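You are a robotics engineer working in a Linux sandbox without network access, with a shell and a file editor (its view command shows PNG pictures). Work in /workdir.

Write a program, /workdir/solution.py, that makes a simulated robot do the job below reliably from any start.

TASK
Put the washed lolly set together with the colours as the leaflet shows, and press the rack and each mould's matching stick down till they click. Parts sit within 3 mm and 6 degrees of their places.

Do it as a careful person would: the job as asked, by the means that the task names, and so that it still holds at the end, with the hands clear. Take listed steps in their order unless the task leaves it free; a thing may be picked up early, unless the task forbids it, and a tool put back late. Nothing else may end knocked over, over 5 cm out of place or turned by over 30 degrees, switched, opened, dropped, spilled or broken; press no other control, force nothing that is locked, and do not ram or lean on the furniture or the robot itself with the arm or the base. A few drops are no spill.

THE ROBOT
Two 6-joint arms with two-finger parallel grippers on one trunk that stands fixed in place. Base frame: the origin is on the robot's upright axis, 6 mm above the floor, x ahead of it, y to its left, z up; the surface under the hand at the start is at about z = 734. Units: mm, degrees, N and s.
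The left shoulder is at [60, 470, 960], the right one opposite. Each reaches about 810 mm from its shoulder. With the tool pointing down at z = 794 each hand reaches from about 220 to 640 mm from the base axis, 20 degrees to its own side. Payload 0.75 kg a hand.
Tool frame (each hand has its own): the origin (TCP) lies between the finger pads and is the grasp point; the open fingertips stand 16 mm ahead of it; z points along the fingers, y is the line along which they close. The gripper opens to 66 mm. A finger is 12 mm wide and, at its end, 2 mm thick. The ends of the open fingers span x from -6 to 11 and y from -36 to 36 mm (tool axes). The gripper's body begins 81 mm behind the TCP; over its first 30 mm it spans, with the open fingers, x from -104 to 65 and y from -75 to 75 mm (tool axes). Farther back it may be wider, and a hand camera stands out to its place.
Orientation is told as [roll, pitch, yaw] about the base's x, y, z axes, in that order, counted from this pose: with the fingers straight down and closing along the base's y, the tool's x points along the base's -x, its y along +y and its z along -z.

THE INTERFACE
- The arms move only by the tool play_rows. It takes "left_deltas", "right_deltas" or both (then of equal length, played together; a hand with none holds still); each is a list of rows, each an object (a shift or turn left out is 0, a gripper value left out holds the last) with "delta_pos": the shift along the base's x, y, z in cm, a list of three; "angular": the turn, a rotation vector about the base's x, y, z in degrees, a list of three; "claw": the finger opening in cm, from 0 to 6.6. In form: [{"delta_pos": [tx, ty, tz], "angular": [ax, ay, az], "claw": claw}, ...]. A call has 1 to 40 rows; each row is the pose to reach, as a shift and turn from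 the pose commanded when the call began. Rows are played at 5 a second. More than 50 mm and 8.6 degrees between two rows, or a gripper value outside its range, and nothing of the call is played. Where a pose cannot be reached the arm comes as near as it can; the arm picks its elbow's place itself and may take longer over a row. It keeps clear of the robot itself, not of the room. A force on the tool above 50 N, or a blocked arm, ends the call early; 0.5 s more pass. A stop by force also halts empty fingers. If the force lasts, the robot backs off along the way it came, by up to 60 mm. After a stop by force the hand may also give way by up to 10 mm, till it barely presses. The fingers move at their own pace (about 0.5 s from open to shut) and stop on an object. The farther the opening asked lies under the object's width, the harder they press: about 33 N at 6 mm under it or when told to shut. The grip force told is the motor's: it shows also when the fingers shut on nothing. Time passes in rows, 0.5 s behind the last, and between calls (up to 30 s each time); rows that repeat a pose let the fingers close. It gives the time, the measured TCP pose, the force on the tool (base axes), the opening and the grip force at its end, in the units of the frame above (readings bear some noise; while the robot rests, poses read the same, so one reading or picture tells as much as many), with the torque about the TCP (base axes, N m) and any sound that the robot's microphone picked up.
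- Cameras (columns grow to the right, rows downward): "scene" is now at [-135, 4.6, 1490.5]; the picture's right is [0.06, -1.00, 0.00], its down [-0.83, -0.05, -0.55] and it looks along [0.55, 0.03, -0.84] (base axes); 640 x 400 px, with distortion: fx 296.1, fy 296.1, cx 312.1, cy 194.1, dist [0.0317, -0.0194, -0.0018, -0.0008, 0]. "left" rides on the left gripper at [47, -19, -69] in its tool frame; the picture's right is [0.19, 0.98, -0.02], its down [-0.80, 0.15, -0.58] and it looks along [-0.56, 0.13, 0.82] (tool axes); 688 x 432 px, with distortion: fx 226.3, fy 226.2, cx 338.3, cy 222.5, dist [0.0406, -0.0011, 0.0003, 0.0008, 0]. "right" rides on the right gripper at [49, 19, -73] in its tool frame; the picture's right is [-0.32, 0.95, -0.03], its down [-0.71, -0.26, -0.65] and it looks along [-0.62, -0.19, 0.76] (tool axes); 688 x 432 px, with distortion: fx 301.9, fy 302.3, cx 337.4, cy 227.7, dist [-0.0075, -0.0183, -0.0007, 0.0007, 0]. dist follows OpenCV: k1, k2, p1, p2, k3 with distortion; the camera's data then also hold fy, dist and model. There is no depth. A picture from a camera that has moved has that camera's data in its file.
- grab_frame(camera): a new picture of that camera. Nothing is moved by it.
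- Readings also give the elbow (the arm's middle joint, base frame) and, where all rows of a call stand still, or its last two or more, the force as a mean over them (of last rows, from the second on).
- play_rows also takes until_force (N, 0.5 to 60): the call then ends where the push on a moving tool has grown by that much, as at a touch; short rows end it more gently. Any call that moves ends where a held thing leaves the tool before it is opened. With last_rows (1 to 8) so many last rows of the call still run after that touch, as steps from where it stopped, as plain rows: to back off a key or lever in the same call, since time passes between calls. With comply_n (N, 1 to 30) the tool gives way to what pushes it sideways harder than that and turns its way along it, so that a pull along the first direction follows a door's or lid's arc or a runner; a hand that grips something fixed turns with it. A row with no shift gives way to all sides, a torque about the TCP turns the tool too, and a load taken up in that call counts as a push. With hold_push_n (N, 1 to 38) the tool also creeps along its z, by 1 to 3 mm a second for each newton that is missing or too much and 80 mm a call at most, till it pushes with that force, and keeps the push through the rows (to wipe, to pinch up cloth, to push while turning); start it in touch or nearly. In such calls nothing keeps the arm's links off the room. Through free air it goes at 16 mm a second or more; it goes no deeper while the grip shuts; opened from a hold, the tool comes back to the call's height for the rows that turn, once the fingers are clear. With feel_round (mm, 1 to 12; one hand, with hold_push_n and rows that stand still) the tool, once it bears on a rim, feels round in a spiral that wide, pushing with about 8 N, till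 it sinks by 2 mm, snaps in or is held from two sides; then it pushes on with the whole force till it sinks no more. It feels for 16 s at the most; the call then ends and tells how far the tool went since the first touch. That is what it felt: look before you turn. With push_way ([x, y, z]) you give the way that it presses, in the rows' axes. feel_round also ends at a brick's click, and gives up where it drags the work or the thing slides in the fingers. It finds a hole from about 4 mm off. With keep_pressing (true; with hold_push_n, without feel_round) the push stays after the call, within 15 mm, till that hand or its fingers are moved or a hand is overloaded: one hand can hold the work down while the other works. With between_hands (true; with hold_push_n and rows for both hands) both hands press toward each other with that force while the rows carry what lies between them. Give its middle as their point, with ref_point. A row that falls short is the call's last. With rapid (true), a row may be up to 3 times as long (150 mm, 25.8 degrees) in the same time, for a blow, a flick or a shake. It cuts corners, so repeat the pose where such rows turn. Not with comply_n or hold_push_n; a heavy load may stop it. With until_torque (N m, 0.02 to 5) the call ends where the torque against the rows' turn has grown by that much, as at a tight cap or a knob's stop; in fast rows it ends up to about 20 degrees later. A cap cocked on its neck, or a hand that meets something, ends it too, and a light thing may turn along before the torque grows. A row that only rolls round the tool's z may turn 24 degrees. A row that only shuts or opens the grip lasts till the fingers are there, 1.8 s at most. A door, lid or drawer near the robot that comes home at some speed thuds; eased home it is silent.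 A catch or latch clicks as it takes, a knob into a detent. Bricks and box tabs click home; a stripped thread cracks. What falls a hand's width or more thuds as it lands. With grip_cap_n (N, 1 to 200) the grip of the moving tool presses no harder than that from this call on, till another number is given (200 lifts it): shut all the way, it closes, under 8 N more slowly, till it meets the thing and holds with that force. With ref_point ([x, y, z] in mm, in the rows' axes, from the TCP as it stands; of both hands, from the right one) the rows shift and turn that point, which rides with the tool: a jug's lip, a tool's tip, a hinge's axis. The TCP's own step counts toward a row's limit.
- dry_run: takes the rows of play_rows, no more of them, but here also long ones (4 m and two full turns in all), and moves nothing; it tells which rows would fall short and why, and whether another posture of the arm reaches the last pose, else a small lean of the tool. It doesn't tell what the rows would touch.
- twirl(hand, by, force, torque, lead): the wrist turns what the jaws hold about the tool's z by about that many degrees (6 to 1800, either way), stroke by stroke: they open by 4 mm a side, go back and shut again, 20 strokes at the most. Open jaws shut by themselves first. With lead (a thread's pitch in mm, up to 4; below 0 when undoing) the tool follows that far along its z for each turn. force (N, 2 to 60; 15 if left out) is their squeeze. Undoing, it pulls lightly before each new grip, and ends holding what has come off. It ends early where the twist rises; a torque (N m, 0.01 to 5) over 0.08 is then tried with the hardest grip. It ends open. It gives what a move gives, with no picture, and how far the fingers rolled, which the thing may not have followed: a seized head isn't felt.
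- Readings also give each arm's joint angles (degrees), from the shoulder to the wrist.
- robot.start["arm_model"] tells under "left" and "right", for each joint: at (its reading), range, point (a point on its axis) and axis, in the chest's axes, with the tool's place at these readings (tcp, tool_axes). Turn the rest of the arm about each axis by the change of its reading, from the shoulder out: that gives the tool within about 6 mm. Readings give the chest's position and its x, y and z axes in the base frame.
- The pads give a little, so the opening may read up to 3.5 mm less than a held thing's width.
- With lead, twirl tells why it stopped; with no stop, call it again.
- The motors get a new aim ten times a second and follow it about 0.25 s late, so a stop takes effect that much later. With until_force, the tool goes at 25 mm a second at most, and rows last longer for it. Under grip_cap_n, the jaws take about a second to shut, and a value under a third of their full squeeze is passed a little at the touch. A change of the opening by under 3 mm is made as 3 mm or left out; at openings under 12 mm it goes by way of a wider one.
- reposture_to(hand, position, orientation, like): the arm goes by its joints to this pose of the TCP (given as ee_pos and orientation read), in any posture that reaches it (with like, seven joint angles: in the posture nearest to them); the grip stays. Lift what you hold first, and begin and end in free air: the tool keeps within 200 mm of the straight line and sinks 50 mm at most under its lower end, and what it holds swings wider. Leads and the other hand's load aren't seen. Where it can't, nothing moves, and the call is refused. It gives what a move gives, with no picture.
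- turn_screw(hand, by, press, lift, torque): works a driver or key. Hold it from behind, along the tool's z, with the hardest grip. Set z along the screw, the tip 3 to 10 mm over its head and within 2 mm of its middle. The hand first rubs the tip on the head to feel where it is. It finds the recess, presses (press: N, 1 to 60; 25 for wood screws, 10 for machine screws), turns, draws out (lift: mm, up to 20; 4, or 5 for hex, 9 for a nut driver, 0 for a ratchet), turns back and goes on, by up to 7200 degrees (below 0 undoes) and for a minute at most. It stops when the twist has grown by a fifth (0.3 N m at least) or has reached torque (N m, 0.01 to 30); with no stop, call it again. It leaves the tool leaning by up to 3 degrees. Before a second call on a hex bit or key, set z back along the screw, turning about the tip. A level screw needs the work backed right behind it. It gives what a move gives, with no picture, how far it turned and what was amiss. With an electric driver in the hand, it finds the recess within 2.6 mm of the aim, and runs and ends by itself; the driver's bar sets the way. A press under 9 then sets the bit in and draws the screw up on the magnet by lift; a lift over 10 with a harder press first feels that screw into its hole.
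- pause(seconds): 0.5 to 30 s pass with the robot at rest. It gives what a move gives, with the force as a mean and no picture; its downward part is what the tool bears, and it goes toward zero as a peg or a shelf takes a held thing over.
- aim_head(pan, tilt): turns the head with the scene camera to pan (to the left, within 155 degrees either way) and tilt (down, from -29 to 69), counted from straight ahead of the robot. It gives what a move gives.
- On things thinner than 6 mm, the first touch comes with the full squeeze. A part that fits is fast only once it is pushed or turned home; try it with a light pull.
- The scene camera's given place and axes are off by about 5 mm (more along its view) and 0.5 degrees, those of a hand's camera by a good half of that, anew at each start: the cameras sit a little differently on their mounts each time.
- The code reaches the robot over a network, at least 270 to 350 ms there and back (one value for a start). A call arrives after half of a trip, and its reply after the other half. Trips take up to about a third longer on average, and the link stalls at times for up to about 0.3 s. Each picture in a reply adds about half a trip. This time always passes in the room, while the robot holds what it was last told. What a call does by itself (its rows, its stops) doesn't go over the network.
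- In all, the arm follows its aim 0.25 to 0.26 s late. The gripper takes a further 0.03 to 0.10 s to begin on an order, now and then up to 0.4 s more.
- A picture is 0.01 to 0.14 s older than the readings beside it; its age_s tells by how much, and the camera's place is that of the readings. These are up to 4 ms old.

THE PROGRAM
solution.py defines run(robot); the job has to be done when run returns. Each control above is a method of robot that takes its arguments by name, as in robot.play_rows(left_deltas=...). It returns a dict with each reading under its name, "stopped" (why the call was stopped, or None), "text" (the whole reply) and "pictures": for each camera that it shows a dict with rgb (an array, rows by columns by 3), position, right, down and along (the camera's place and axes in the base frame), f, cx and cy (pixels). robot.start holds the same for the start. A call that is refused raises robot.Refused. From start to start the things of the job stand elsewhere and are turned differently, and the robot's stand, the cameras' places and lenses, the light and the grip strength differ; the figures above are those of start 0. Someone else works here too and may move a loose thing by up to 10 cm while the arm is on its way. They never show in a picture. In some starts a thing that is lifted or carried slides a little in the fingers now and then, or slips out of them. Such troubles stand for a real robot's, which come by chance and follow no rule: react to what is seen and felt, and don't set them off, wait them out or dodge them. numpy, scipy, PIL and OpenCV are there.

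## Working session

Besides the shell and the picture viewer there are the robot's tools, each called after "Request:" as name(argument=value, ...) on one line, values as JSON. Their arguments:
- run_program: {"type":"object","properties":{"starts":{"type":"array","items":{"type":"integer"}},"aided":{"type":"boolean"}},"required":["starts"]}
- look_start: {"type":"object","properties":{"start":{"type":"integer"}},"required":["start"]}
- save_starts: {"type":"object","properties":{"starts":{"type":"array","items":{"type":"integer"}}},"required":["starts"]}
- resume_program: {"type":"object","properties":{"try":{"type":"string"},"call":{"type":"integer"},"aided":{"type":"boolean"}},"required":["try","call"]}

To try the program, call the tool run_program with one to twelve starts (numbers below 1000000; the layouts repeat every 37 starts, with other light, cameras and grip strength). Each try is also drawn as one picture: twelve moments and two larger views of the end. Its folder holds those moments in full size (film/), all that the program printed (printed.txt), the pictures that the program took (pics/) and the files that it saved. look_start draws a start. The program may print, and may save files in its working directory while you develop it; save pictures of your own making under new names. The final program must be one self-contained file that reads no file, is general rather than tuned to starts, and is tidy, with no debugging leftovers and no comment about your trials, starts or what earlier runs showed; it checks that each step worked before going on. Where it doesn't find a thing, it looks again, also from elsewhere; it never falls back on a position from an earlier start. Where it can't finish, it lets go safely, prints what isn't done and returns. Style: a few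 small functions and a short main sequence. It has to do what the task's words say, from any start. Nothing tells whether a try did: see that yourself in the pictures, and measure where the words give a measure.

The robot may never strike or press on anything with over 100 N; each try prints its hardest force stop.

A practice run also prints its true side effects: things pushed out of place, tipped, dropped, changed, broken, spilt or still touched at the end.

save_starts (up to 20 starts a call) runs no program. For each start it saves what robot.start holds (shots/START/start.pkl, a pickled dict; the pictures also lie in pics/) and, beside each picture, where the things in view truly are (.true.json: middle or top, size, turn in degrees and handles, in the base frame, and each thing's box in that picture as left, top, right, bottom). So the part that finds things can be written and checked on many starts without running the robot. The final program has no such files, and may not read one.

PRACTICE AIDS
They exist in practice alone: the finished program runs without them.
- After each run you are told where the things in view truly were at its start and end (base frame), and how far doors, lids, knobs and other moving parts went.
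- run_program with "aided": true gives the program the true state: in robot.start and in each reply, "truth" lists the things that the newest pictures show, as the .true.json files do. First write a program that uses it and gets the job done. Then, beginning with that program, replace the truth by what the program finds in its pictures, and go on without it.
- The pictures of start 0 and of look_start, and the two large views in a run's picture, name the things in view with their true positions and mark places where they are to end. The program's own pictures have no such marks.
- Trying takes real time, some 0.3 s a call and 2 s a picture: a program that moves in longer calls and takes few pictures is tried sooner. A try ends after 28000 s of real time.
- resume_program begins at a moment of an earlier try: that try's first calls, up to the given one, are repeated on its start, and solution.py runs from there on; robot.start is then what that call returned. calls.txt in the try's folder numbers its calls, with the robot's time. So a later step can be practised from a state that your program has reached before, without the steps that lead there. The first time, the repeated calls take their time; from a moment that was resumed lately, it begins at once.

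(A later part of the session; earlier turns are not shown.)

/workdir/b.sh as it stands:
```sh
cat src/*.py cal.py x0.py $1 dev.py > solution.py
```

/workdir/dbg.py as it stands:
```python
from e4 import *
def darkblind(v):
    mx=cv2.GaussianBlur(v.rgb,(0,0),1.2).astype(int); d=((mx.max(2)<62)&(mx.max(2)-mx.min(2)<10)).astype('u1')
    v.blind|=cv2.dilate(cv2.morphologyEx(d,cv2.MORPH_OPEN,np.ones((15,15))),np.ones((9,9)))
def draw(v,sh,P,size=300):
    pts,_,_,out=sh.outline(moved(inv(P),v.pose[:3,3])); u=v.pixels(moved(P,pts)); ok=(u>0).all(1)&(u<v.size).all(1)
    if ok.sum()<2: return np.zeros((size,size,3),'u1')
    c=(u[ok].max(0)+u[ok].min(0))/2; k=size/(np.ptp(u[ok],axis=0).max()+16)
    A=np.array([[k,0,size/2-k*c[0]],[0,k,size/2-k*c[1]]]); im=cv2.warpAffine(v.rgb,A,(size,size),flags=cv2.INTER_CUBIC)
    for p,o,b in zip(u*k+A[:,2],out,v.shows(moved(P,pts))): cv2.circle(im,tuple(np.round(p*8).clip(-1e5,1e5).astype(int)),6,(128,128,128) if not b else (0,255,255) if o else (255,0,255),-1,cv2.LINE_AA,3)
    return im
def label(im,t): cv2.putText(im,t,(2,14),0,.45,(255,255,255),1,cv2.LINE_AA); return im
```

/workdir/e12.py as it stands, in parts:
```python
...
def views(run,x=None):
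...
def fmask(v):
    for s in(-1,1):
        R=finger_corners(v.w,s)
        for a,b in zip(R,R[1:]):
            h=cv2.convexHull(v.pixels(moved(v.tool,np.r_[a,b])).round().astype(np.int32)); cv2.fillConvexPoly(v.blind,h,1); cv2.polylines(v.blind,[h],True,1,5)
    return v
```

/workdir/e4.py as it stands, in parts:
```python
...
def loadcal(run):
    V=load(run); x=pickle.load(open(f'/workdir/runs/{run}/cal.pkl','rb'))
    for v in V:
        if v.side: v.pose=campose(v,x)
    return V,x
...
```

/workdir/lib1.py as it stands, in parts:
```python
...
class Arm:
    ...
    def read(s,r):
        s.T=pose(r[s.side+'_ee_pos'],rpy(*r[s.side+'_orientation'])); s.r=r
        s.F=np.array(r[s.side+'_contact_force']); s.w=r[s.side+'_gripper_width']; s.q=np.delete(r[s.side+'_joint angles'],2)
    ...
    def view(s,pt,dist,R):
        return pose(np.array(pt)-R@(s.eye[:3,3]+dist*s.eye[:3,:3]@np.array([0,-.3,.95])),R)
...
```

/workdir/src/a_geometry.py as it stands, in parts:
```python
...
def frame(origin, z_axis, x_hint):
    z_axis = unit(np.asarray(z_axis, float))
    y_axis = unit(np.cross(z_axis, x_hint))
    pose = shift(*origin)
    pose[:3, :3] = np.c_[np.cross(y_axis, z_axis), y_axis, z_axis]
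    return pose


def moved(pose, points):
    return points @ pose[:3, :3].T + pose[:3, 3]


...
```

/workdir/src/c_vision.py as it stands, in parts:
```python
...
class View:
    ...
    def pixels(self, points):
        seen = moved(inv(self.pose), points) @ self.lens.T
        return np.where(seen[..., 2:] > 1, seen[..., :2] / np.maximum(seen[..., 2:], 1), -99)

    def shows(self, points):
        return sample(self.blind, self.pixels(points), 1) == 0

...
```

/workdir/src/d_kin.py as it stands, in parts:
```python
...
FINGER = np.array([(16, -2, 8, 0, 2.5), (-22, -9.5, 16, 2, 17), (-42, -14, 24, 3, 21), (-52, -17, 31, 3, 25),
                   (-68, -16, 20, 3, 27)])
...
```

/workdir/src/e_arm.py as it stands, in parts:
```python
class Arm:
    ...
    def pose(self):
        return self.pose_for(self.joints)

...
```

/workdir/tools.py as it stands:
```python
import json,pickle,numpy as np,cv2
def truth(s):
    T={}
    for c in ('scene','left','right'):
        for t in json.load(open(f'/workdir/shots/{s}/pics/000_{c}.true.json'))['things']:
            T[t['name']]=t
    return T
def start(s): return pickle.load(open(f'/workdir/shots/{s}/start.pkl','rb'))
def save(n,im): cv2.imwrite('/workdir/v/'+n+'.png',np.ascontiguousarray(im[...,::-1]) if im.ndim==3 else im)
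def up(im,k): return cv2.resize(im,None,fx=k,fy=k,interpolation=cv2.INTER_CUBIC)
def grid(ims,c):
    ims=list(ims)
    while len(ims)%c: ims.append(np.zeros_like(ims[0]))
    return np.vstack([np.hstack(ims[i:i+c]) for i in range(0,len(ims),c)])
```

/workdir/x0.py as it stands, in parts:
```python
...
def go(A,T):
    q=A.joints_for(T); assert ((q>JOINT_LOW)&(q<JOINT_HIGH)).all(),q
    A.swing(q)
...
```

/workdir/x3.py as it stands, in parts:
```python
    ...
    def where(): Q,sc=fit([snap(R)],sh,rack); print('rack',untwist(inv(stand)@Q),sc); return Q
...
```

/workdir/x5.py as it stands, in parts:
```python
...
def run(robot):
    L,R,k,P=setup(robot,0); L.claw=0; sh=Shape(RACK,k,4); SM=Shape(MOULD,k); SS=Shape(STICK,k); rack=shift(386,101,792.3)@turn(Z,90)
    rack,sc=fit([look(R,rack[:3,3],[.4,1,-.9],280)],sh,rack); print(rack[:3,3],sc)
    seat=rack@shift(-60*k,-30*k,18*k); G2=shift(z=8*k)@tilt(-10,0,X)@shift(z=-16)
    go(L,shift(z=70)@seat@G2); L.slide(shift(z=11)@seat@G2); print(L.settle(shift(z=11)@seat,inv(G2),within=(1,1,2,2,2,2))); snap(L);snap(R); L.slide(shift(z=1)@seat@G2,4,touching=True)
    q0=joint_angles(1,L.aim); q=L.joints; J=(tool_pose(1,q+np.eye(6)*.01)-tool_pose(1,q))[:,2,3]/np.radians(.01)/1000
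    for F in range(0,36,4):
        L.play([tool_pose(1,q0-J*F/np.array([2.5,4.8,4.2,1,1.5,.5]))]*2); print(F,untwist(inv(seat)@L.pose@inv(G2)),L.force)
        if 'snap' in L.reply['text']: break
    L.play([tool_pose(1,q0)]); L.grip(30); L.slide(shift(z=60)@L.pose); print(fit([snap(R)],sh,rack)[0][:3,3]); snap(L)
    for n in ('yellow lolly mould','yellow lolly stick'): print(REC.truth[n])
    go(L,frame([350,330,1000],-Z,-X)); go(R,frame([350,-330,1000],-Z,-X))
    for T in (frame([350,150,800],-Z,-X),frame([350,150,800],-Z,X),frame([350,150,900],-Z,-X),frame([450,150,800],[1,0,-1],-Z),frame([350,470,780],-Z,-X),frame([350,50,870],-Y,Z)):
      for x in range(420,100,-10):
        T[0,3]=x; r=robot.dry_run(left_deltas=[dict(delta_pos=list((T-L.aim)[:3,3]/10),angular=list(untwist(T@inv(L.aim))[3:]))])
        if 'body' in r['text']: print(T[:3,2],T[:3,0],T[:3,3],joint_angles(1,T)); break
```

```bash
cd /workdir && cut -c1-220 runs/017*/log.txt
```

```text
[385.82 101.26 792.3 ] 0.8913412563667232
True
0 [-0.88 -0.56  2.72 -0.03  0.25  0.07] [ 4.6 -4.   8. ]
4 [-0.52 -0.77  2.38 -0.02  0.56  0.04] [-3.5  4.8  9.3]
8 [ 0.23 -0.84  1.8   0.08  0.46  0.12] [ 7.6 -6.9 14.6]
12 [ 1.01 -0.82  0.94 -0.03  0.26  0.24] [ 2.6 -3.  15.3]
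16 [ 1.56 -1.01  0.26  0.05  0.17  0.53] [-3.8  2.9 19.1]
20 [ 1.56 -0.9   0.16  0.06  0.17  0.42] [ 1.9 -0.1 20.3]
24 [ 1.61 -0.82  0.07  0.06  0.07  0.43] [ 6.7 -6.7 25.9]
28 [ 1.72 -0.57 -0.13  0.16  0.07  0.41] [ 4.4 -3.5 29.6]
32 [ 7.22  0.99 -8.56  0.77 -1.02  0.39] [ 4.5 -3.9 24.1]
[387.61 102.77 792.5 ]
{'name': 'yellow lolly mould', 'centre': [414.0, 5.0, 776.0], 'size': [44.0, 32.0, 68.0], 'yaw': -92.0, 'tilt': 6, 'foot_top_z': [740.0, 813.0]}
{'name': 'yellow lolly stick', 'centre': [421.0, 67.0, 809.0], 'size': [46.0, 34.0, 85.0], 'yaw': -93.0, 'tilt': 180, 'foot_top_z': [766.0, 851.0]}
[-0. -0. -1.] [-1.  0.  0.] [190. 150. 800.] [ 67.89  18.01 121.19  -0.    40.8   67.89]
[ 0.71  0.   -0.71] [-0.71  0.   -0.71] [270. 150. 800.] [ 77.88  25.66 125.72 -73.23  46.23 139.56]
[-0. -0. -1.] [-1.  0.  0.] [230. 470. 780.] [ -0.     0.41 158.43  -0.    21.16  -0.  ]
[-0. -1. -0.] [ 0. -0.  1.] [190.  50. 870.] [ 59.44  35.84 138.08 149.3   84.77   3.1 ]
```

```bash
cd /workdir && python -c "
from tools import *
import glob
p=sorted(glob.glob('runs/017_start0/pics/*t.png')); print(p[-7:])
save('p',grid([cv2.imread(x)[:300,100:560,::-1] for x in p[-6:]],3))"
```

```text
['runs/017_start0/pics/156_left.png', 'runs/017_start0/pics/158_right.png', 'runs/017_start0/pics/162_right.png', 'runs/017_start0/pics/170_left.png', 'runs/017_start0/pics/171_right.png', 'runs/017_start0/pics/186_right.png', 'runs/017_start0/pics/187_left.png']
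```

View /workdir/v/p.png

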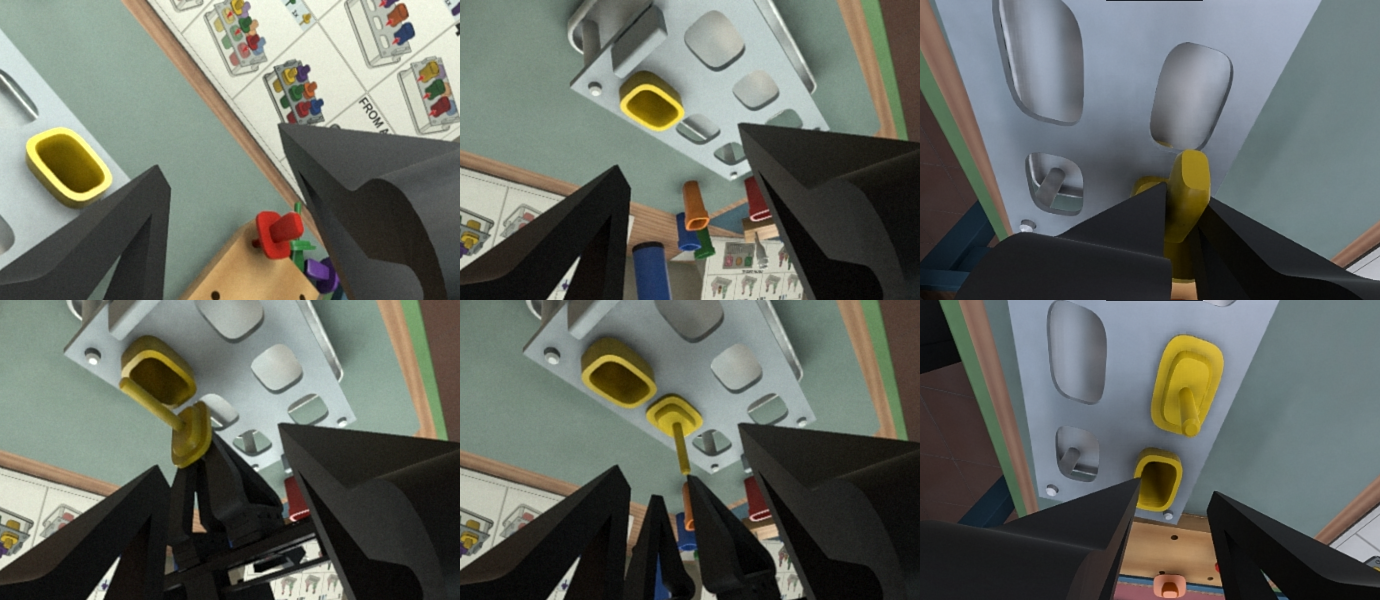

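```bash
cd /workdir && python - <<'E'
s=open('x5.py').read(); s=s[:s.index("    go(L,frame([350,330")]; open('x5.py','w').write(s)
E
sh b.sh x5.py
```

```text
(no output)
```

Request:
resume_program(try="014_start0", call=123, aided=true)

```text
start 0: the program ran to its end; ended at 260 s after 21 calls; force stops 0; side effects: none; picture: runs/018_start0/film.png
truly, at the start (base frame, mm): lolly stand middle [547.0, 101.0, 768.0], turned -96.0 degrees; yellow lolly mould middle [311.0, 298.0, 768.0], turned -173.0 degrees; green lolly mould middle [656.0, 429.0, 767.0], turned -172.0 degrees; red lolly mould middle [471.0, 340.0, 768.0], turned -12.0 degrees; purple lolly mould middle [407.0, 320.0, 768.0], turned -59.0 degrees; orange lolly mould middle [551.0, 265.0, 768.0], turned -140.0 degrees; blue lolly mould middle [632.0, 346.0, 768.0], turned -94.0 degrees; lolly rack middle [372.0, 148.0, 746.0], turned 99.0 degrees; yellow lolly stick middle [312.0, -110.0, 754.0], turned 40.0 degrees; green lolly stick middle [596.0, -132.0, 754.0], turned -38.0 degrees; red lolly stick middle [532.0, -94.0, 780.0], turned 54.0 degrees; purple lolly stick middle [605.0, -203.0, 752.0], turned -153.0 degrees; orange lolly stick middle [476.0, -191.0, 768.0], turned 13.0 degrees; blue lolly stick middle [343.0, -186.0, 754.0], turned -125.0 degrees; pump collar middle [400.0, 431.0, 750.0], turned 91.0 degrees; pump barrel middle [567.0, 517.0, 789.0], turned -117.0 degrees
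truly, at the end (base frame, mm): lolly stand middle [390.0, 97.0, 768.0], turned -90.0 degrees; yellow lolly mould middle [419.0, 39.0, 776.0], turned -90.0 degrees; green lolly mould middle [656.0, 429.0, 767.0], turned -172.0 degrees; red lolly mould middle [471.0, 340.0, 768.0], turned -12.0 degrees; purple lolly mould middle [407.0, 320.0, 768.0], turned -59.0 degrees; orange lolly mould middle [551.0, 265.0, 768.0], turned -140.0 degrees; blue lolly mould middle [632.0, 346.0, 768.0], turned -94.0 degrees; lolly rack middle [390.0, 97.0, 805.0], turned 90.0 degrees; yellow lolly stick middle [419.0, 40.0, 802.0], turned 90.0 degrees; green lolly stick middle [596.0, -132.0, 754.0], turned -38.0 degrees; red lolly stick middle [532.0, -94.0, 780.0], turned 54.0 degrees; purple lolly stick middle [605.0, -203.0, 752.0], turned -153.0 degrees; orange lolly stick middle [476.0, -191.0, 768.0], turned 13.0 degrees; blue lolly stick middle [343.0, -186.0, 754.0], turned -125.0 degrees; stick block middle [460.0, -134.0, 748.0], turned -89.0 degrees; lolly set leaflet middle [772.0, 46.0, 867.0], turned -91.0 degrees
real 40 cpu 0 ["{'name': 'yellow lolly stick', 'centre': [419.0, 40.0, 802.0], 'size': [46.0, 34.0, 85.0], 'yaw': 90.0, 'tilt': 0, 'foot_top_z': [759.0, 845.0]}", '']
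```

```bash
cd /workdir && cut -c1-220 runs/018*/log.txt
```

```text
[385.51 101.29 791.96] 0.8776859504132232
True
0 [-1.21 -0.73  4.57 -0.12  0.26 -0.1 ] [ 2.  -0.8  7.9]
4 [-1.57 -0.54  3.47 -0.22  0.37  0.  ] [-0.2  1.1  9.9]
8 [-1.67 -0.54  2.97 -0.22  0.37 -0.  ] [ 0.4 -0.2 13.5]
12 [-1.87 -0.55  2.78 -0.23  0.38  0.1 ] [ 9.  -9.7 20.2]
   [16 t254.3] None ['heard: snap']
16 [-0.47  0.35  0.72 -0.23  0.19  0.08] [-0.9  1.  18.2]
[385.58 101.39 791.86]
{'name': 'yellow lolly mould', 'centre': [419.0, 39.0, 776.0], 'size': [44.0, 32.0, 68.0], 'yaw': -90.0, 'tilt': 0, 'foot_top_z': [742.0, 810.0]}
{'name': 'yellow lolly stick', 'centre': [419.0, 40.0, 802.0], 'size': [46.0, 34.0, 85.0], 'yaw': 90.0, 'tilt': 0, 'foot_top_z': [759.0, 845.0]}
```

```bash
cd /workdir
cat > e15.py <<'E'
from e12 import *
import time
def plane_image(view,image,origin,du,dv,size):
    """What the picture shows on a plane, with pixel (u, v) at origin + u du + v dv."""
    to=inv(view.pose); H=view.lens@np.c_[to[:3,:3]@du,to[:3,:3]@dv,moved(to,origin)]
    return cv2.warpPerspective(image,H,size,flags=cv2.INTER_LINEAR|cv2.WARP_INVERSE_MAP)
def relief(views,table,cell=3.,low=(220,-600),size=(200,400)):
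    F=[]
    for v in views:
        im=np.log(v.smooth+12); band=cv2.GaussianBlur(im,(0,0),1.3)-cv2.GaussianBlur(im,(0,0),3)
        band-=.6*band.mean(2,keepdims=True)
        band/=np.sqrt(cv2.GaussianBlur((band**2).sum(2),(0,0),3)+.012**2)[...,None]
        ok=np.float32(cv2.dilate(v.blind,np.ones((11,11)))==0)[...,None]
        F.append(np.dstack([band,np.ones(band.shape[:2],'f4')])*ok)
    hs=np.arange(-9,270,3.); S=[];Ns=[]
    for h in hs:
        tot=np.zeros((size[1],size[0],4),'f4'); sq=np.zeros_like(tot)
        for v,f in zip(views,F):
            if v.pose[2,3]>table+h+40:
                w=plane_image(v,f,np.r_[low,table+h],X*cell,Y*cell,size); tot+=w; cv2.accumulateSquare(w,sq)
        n=tot[...,3]; S.append((tot**2-sq)[...,:3].sum(2)/(n*(n-1)+6)); Ns.append(n)
    return hs,ndimage.gaussian_filter(np.array(S),(.6,1.2,1.2)),np.array(Ns)
if __name__=='__main__':
  ims=[]
  for s in (0,13,35,10):
    V,x=loadcal(f'006_start{s}'); V=[fmask(v) for v in V if v.tag in('rack','survey')]; z=740+x[2]; t=time.time()
    hs,S,N=relief(V,z); print(time.time()-t,S.max(),np.percentile(N[3][20:170,60:360],[0,5,50]))
    pk=(S==ndimage.maximum_filter(S,(7,1,1)))&(S>.33)&(S>.8*ndimage.maximum_filter(S,(15,5,5))); H=np.where(pk,hs[:,None,None],-20).max(0)
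    c=cv2.applyColorMap(np.uint8(np.clip((H+10)*2,0,255)),cv2.COLORMAP_TURBO)[...,::-1].copy(); c[H<-15]=255
    o=np.array([np.where(plane_image(v,1-v.blind,np.r_[220,-600,z],X*3,Y*3,(200,400))[...,None],plane_image(v,v.smooth,np.r_[220,-600,z],X*3,Y*3,(200,400)),np.nan) for v in V]); o=np.uint8(np.nan_to_num(np.nanmedian(o,0)))
    ims+=[cv2.resize(a.transpose(1,0,2)[::-1,::-1],(720,360),interpolation=cv2.INTER_NEAREST) for a in (o,c)]
  save('p',grid(ims,2))
E
python e15.py 2>&1 | grep -v -i "warn\|nanmedian"
```

```text
5.39572548866272 1.708717 [ 5.  7. 11.]
5.184026479721069 1.508789 [ 6.  8. 11.]
5.1026999950408936 1.8467368 [ 7.12 10.   14.91]
5.430200815200806 2.2082312 [ 8.   10.   12.23]
```

View /workdir/v/p.png

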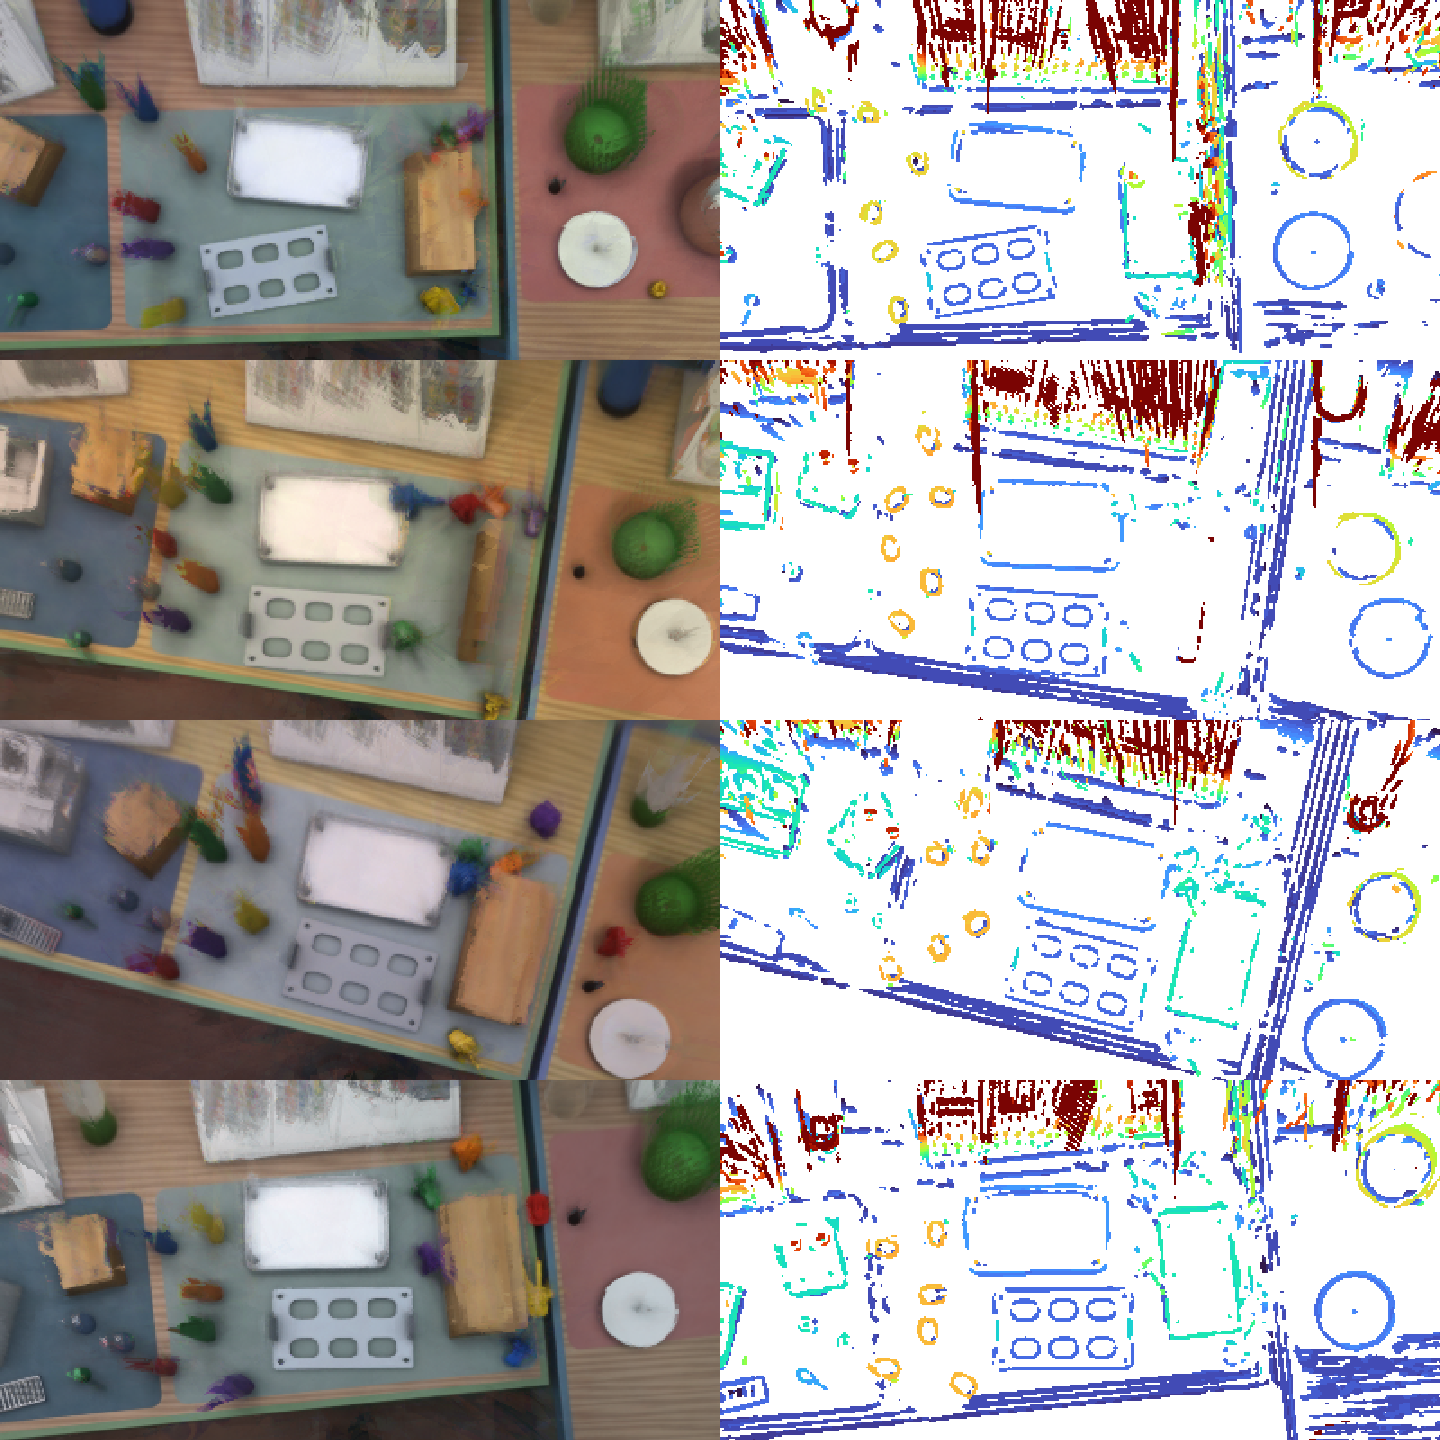

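```bash
cd /workdir && cat > e16.py <<'E'
from e15 import *
def blur(im,s): return cv2.GaussianBlur(im,(0,0),s)
def texture(v):
    r,g,b=cv2.split(np.log(v.smooth+12)); im=np.dstack([(r+g+b)/5,(r-b)*.7,(g-(r+b)/2)*.8])
    sm=blur(im,.8); edge=np.sqrt(sum((d**2).sum(2) for d in np.gradient(sm,axis=(0,1)))); edge=edge/(blur(edge,3)+.006)
    band=blur(im,1.3)-blur(im,3); band/=np.sqrt(blur((band**2).sum(2),3)+.012**2)[...,None]
    ok=np.float32(cv2.dilate(v.blind,np.ones((11,11)))==0)[...,None]
    return np.dstack([band[...,0],band[...,1]-band[...,2]*.6,1.5*(blur(edge,.8)-blur(edge,3)),np.ones_like(edge)])*ok
def relief(views,table,cell=3.,low=(220,-600),size=(200,400)):
    F=[texture(v) for v in views]; hs=np.arange(-9,240,3.); S=[]; N=[]
    for h in hs:
        tot=np.zeros((size[1],size[0],4),'f4'); sq=np.zeros_like(tot)
        for v,f in zip(views,F):
            if v.pose[2,3]>table+h+40:
                w=plane_image(v,f,np.r_[low,table+h],X*cell,Y*cell,size); tot+=w; cv2.accumulateSquare(w,sq)
        n=tot[...,3]; S.append((tot**2-sq)@np.float32([1,1,1,0])/(n*(n-1)+20)); N.append(n)
    S=ndimage.gaussian_filter(np.array(S),(.6,1.2,1.2)); N=np.array(N)
    pk=(S==ndimage.maximum_filter(S,(7,1,1)))&(S>.25)&(S>.75*ndimage.maximum_filter(S,(15,5,5)))
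    P=np.argwhere(pk)[:,::-1]*cell+np.r_[low,table-9]; w=S[pk]*N[pk]**.5; lost=np.zeros(len(P)); seen=np.zeros(len(P))
    for v in views:
        sh=v.shows(P); u,t=v.pixels(P[sh]).round().astype(int).T; best=np.zeros(v.blind.shape,'f4'); np.maximum.at(best,(t,u),w[sh]); best=cv2.dilate(best,np.ones((5,5)))
        lost[sh]+=w[sh]<.7*best[t,u]; seen+=sh
    return P[(lost<.4*seen)&(seen>=4)]
if __name__=='__main__':
  ims=[]
  for s in (0,13,35,10):
    V,x=loadcal(f'006_start{s}'); V=[fmask(v) for v in V if v.tag in('rack','survey')]; z=740+x[2]; t=time.time()
    P=relief(V,z); print(time.time()-t,len(P)); H=np.full((400,200),-20.); i=((P-[220,-600,0])/3).round().astype(int); np.maximum.at(H,(i[:,1],i[:,0]),P[:,2]-z)
    c=cv2.applyColorMap(np.uint8(np.clip((H+10)*2,0,255)),cv2.COLORMAP_TURBO)[...,::-1].copy(); c[H<-15]=255
    ims+=[cv2.resize(a.transpose(1,0,2)[::-1,::-1],(720,360),interpolation=cv2.INTER_NEAREST) for a in (c,)]
  save('p',grid(ims,2))
E
python e16.py
```

```text
5.64500617980957 21611
5.432009220123291 19790
5.495534896850586 20202
5.543531179428101 23076
```

View /workdir/v/p.png

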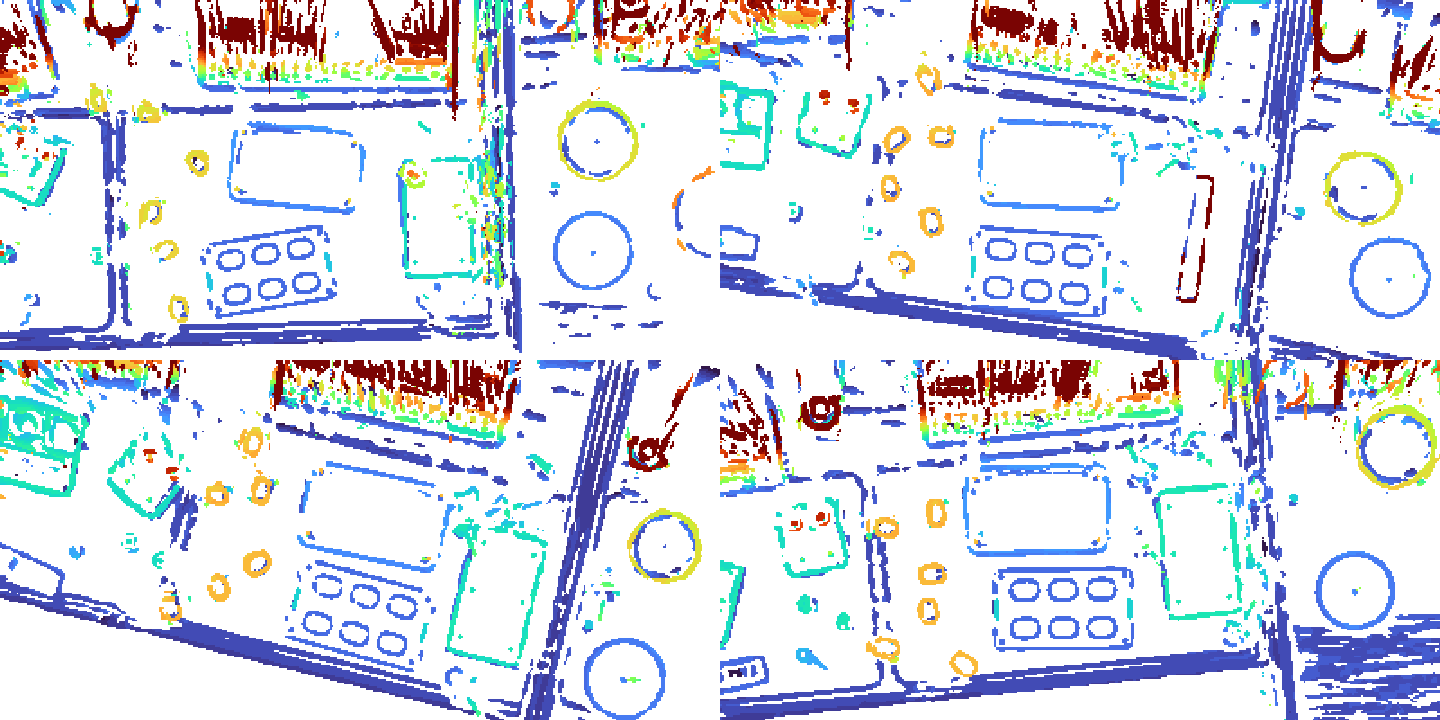

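```bash
cd /workdir && ls && wc -l src/*.py && cat src/a_geometry.py src/b_shapes.py
```

```text
b.sh
cal.py
dbg.py
dev.py
e1.py
e10.py
e11.py
e12.py
e13.py
e14.py
e15.py
e16.py
e2.py
e3.py
e4.py
e5.py
e6.py
e7.py
e8.py
e9.py
kin.py
lib0.py
lib1.py
mkcal.py
obs.pkl
parts.pkl
pics
plot.py
rackfits.pkl
runs
shots
solution.py
src
start0
tools.py
v
vis0.py
vis1.py
x0.py
x1.py
x2.py
x3.py
x4.py
x5.py
x6.py
   64 src/a_geometry.py
  109 src/b_shapes.py
  179 src/c_vision.py
   63 src/d_kin.py
  107 src/e_arm.py
  522 total
"""Puts the lolly set together: rack onto the stand, moulds into the rack, sticks into the moulds."""
import itertools

import cv2
import numpy as np
from numpy.linalg import inv, norm
from scipy import ndimage
from scipy.optimize import least_squares, linear_sum_assignment
from scipy.spatial import cKDTree
from scipy.spatial.transform import Rotation

# ---------------------------------------------------------------- geometry (mm and degrees)

X, Y, Z = np.eye(3)


def unit(v):
    return v / (norm(v, axis=-1, keepdims=True) + 1e-12)


def shift(x=0, y=0, z=0):
    pose = np.eye(4)
    pose[:3, 3] = x, y, z
    return pose


def turn(axis, angle=1):
    """Pose that turns about an axis; an array of angles gives a stack of poses."""
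    pose = np.zeros(np.shape(angle) + (4, 4))
    pose[..., :3, :3] = Rotation.from_rotvec(np.multiply.outer(angle, axis), degrees=True).as_matrix()
    pose[..., 3, 3] = 1
    return pose


def twist(step):
    return shift(*step[:3]) @ turn(step[3:6])


def untwist(pose):
    return np.r_[pose[:3, 3], Rotation.from_matrix(pose[:3, :3]).as_rotvec(degrees=True)]


def apart(a, b):
    """Distance and angle between two poses."""
    step = untwist(inv(a) @ b)
    return norm(step[:3]), norm(step[3:])


def frame(origin, z_axis, x_hint):
    z_axis = unit(np.asarray(z_axis, float))
    y_axis = unit(np.cross(z_axis, x_hint))
    pose = shift(*origin)
    pose[:3, :3] = np.c_[np.cross(y_axis, z_axis), y_axis, z_axis]
    return pose


def moved(pose, points):
    return points @ pose[:3, :3].T + pose[:3, 3]


def lattice(*axes):
    return np.stack(np.meshgrid(*axes, indexing="ij"), -1)


# ---------------------------------------------------------------- shapes of the parts


class Loft:
    """Solid or cavity through rings (z, half length, half width); power 2 is round, SQUARE has corners."""

    SQUARE = 60

    def __init__(self, rings, power=2, at=(0, 0), hollow=False):
        self.rings, self.power, self.at, self.hollow = np.array(rings, float), power, np.array(at, float), hollow

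    def scaled(self, scale):
        return Loft(self.rings * scale, self.power, self.at * scale, self.hollow)

    def edges(self):
        """For each edge: its two ends and the normals of the two faces that meet there."""
        if self.power == self.SQUARE:
            outline = np.array([[1., 1], [-1, 1], [-1, -1], [1, -1]])
        else:
            angles = np.linspace(0, 2 * np.pi, 32 if self.rings[:, 1].max() > 8 else 16, endpoint=False)
            outline = np.c_[np.cos(angles), np.sin(angles)]
            outline /= norm(outline, self.power, axis=1, keepdims=True)
        start = np.array([np.c_[outline * (a, b) + self.at, np.full(len(outline), z)] for z, a, b in self.rings])
        end = np.roll(start, -1, 1)
        sides = unit(np.cross(end[1:] - start[:-1], start[1:] - end[:-1])) * (-1 if self.hollow else 1)
        top = np.zeros_like(start[:1]) + Z
        faces = np.concatenate([-top, sides, top])
        around = np.stack([start, end, faces[:-1], faces[1:]], 2)
        along = np.stack([start[:-1], start[1:], sides, np.roll(sides, 1, 1)], 2)
        return np.concatenate([around, along]).reshape(-1, 4, 3)

    def holds(self, points, margin):
        z, a, b = self.rings.T
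        x, y = np.abs(points[:, :2] - self.at).T
        inside = (points[:, 2] > z[0] - margin) & (points[:, 2] < z[-1] + margin)
        inside &= (x < a.max() + margin) & (y < b.max() + margin)
        height = points[inside, 2]
        x, y = x[inside] / (np.interp(height, z, a) + margin), y[inside] / (np.interp(height, z, b) + margin)
        inside[inside] = x ** self.power + y ** self.power < 1
        return inside


class Shape:
    """Lofts joined into one body, with points along its edges."""

    def __init__(self, lofts, scale=1.0, seen_above=-np.inf):
        self.lofts = [loft.scaled(scale) for loft in lofts]
        edges = np.concatenate([loft.edges() for loft in self.lofts])
        counts = np.ceil(norm(edges[:, 1] - edges[:, 0], axis=1) / 3.1 / scale).astype(int)
        share = np.concatenate([(np.arange(n) + .5) / n for n in counts])[:, None]
        start, end, self.left_normals, self.right_normals = np.repeat(edges, counts, 0).transpose(1, 0, 2)
        self.points, self.tangents = start + share * (end - start), unit(end - start)
        self.wanted = self.points[:, 2] > seen_above * scale
        self.sharp = (self.left_normals * self.right_normals).sum(1) < .4
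        self.outlines = {}
        outward = unit(self.left_normals + self.right_normals)
        spread = np.unique(np.round(self.points / 8), axis=0, return_index=True)[1]
        self.core, halo = (self.points - 1.5 * outward)[spread], (self.points + 6 * outward)[spread]
        self.halo = halo[~np.any([loft.holds(halo, 3) for loft in self.lofts], 0)]
        self.middle = self.points.mean(0)

    def holds(self, points, margin=0.0):
        inside = np.zeros(len(points), bool)
        for loft in self.lofts:
            if loft.hollow:
                inside[inside] = ~loft.holds(points[inside], -margin)
            else:
                inside |= loft.holds(points, margin)
        return inside

    def hides(self, points, eye, margin=-.3, steps=np.arange(2, 140, 2)):
        """Which of the points have the body between them and the eye."""
        probes = (points[:, None] + unit(eye - points)[:, None] * steps[:, None]).reshape(-1, 3)
        hit = ((probes > self.points.min(0) - margin) & (probes < self.points.max(0) + margin)).all(1)
        hit[hit] = self.holds(probes[hit], margin)
        return hit.reshape(len(points), len(steps)).any(1)

    def outline(self, eye):
        """Edge points seen from the eye, their tangents, outward normals, and which border on the background."""
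        key = tuple(np.round(unit(eye) * 40)) + (round(np.log(norm(eye)) * 10),)
        if key not in self.outlines:
            sight = unit(eye - self.points)
            left, right = (self.left_normals * sight).sum(1) > 0, (self.right_normals * sight).sum(1) > 0
            seen = np.flatnonzero(self.wanted & ((left ^ right) | (left & right & self.sharp)))
            seen = seen[~self.hides(self.points[seen], eye)]
            outward = unit(np.cross(self.tangents[seen], sight[seen]))
            outward *= np.sign((outward * (self.left_normals + self.right_normals)[seen]).sum(1))[:, None]
            backed = self.hides(self.points[seen] + 1.2 * outward, eye, 0, np.arange(-80, 80, 2))
            self.outlines[key] = self.points[seen], self.tangents[seen], outward, (left ^ right)[seen] & ~backed
        return self.outlines[key]


CORNERS = list(itertools.product((-1, 1), (-1, 1)))
PEGS = [(96 * x, 50 * y) for x, y in CORNERS]
HOLES = [(x, y) for y in (30, -30) for x in (-60, 0, 60)]
RACK = ([Loft([(0, 108, 62), (5, 108, 62)], Loft.SQUARE)]
        + [Loft([(0, 21.7, 15.3), (5, 21.7, 15.3)], 3.66, at, hollow=True) for at in HOLES]
        + [Loft([(0, 4.4, 4.4), (5, 4.4, 4.4)], 2, at, hollow=True) for at in PEGS]
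        + [Loft([(5, 3.5, 19.5), (26, 3.5, 19.5)], Loft.SQUARE, (x, 0)) for x in (-103, 103)])
STAND = ([Loft([(0, 111, 67.4), (14.4, 111, 67.4)], Loft.SQUARE),
          Loft([(5.3, 108.3, 64.7), (14.4, 108.3, 64.7)], Loft.SQUARE, hollow=True)]
         + [Loft([(5.3, 6.5, 6.5), (61.2, 6.5, 6.5)], 2, at) for at in PEGS]
         + [Loft([(61.2, 3.8, 3.8), (70.7, 3.8, 3.8)], 2, at) for at in PEGS])
MOULD = [Loft([(0, 17.2, 11.3), (56.7, 20.9, 14.1)], 3.7), Loft([(56.7, 23.4, 17), (69.7, 23.4, 17)], 3.7),
         Loft([(3, 14, 8), (69.7, 19.4, 13)], 3.7, hollow=True)]
STICK = [Loft([(-51.7, 2.9, 2.9), (-50.2, 3.9, 3.9), (-5.9, 3.9, 3.9)]),
         Loft([(-5.9, 16.4, 10.4), (-3.4, 18.3, 11.9), (0, 18.3, 11.9)], 3.6),
         Loft([(0, 23.8, 17.5), (4, 23.8, 17.5)], 3.6),
         Loft([(4, 9, 5.9), (22, 11.7, 5.9), (30, 11.9, 6), (35.8, 9, 4.5)], 3.7)]
```

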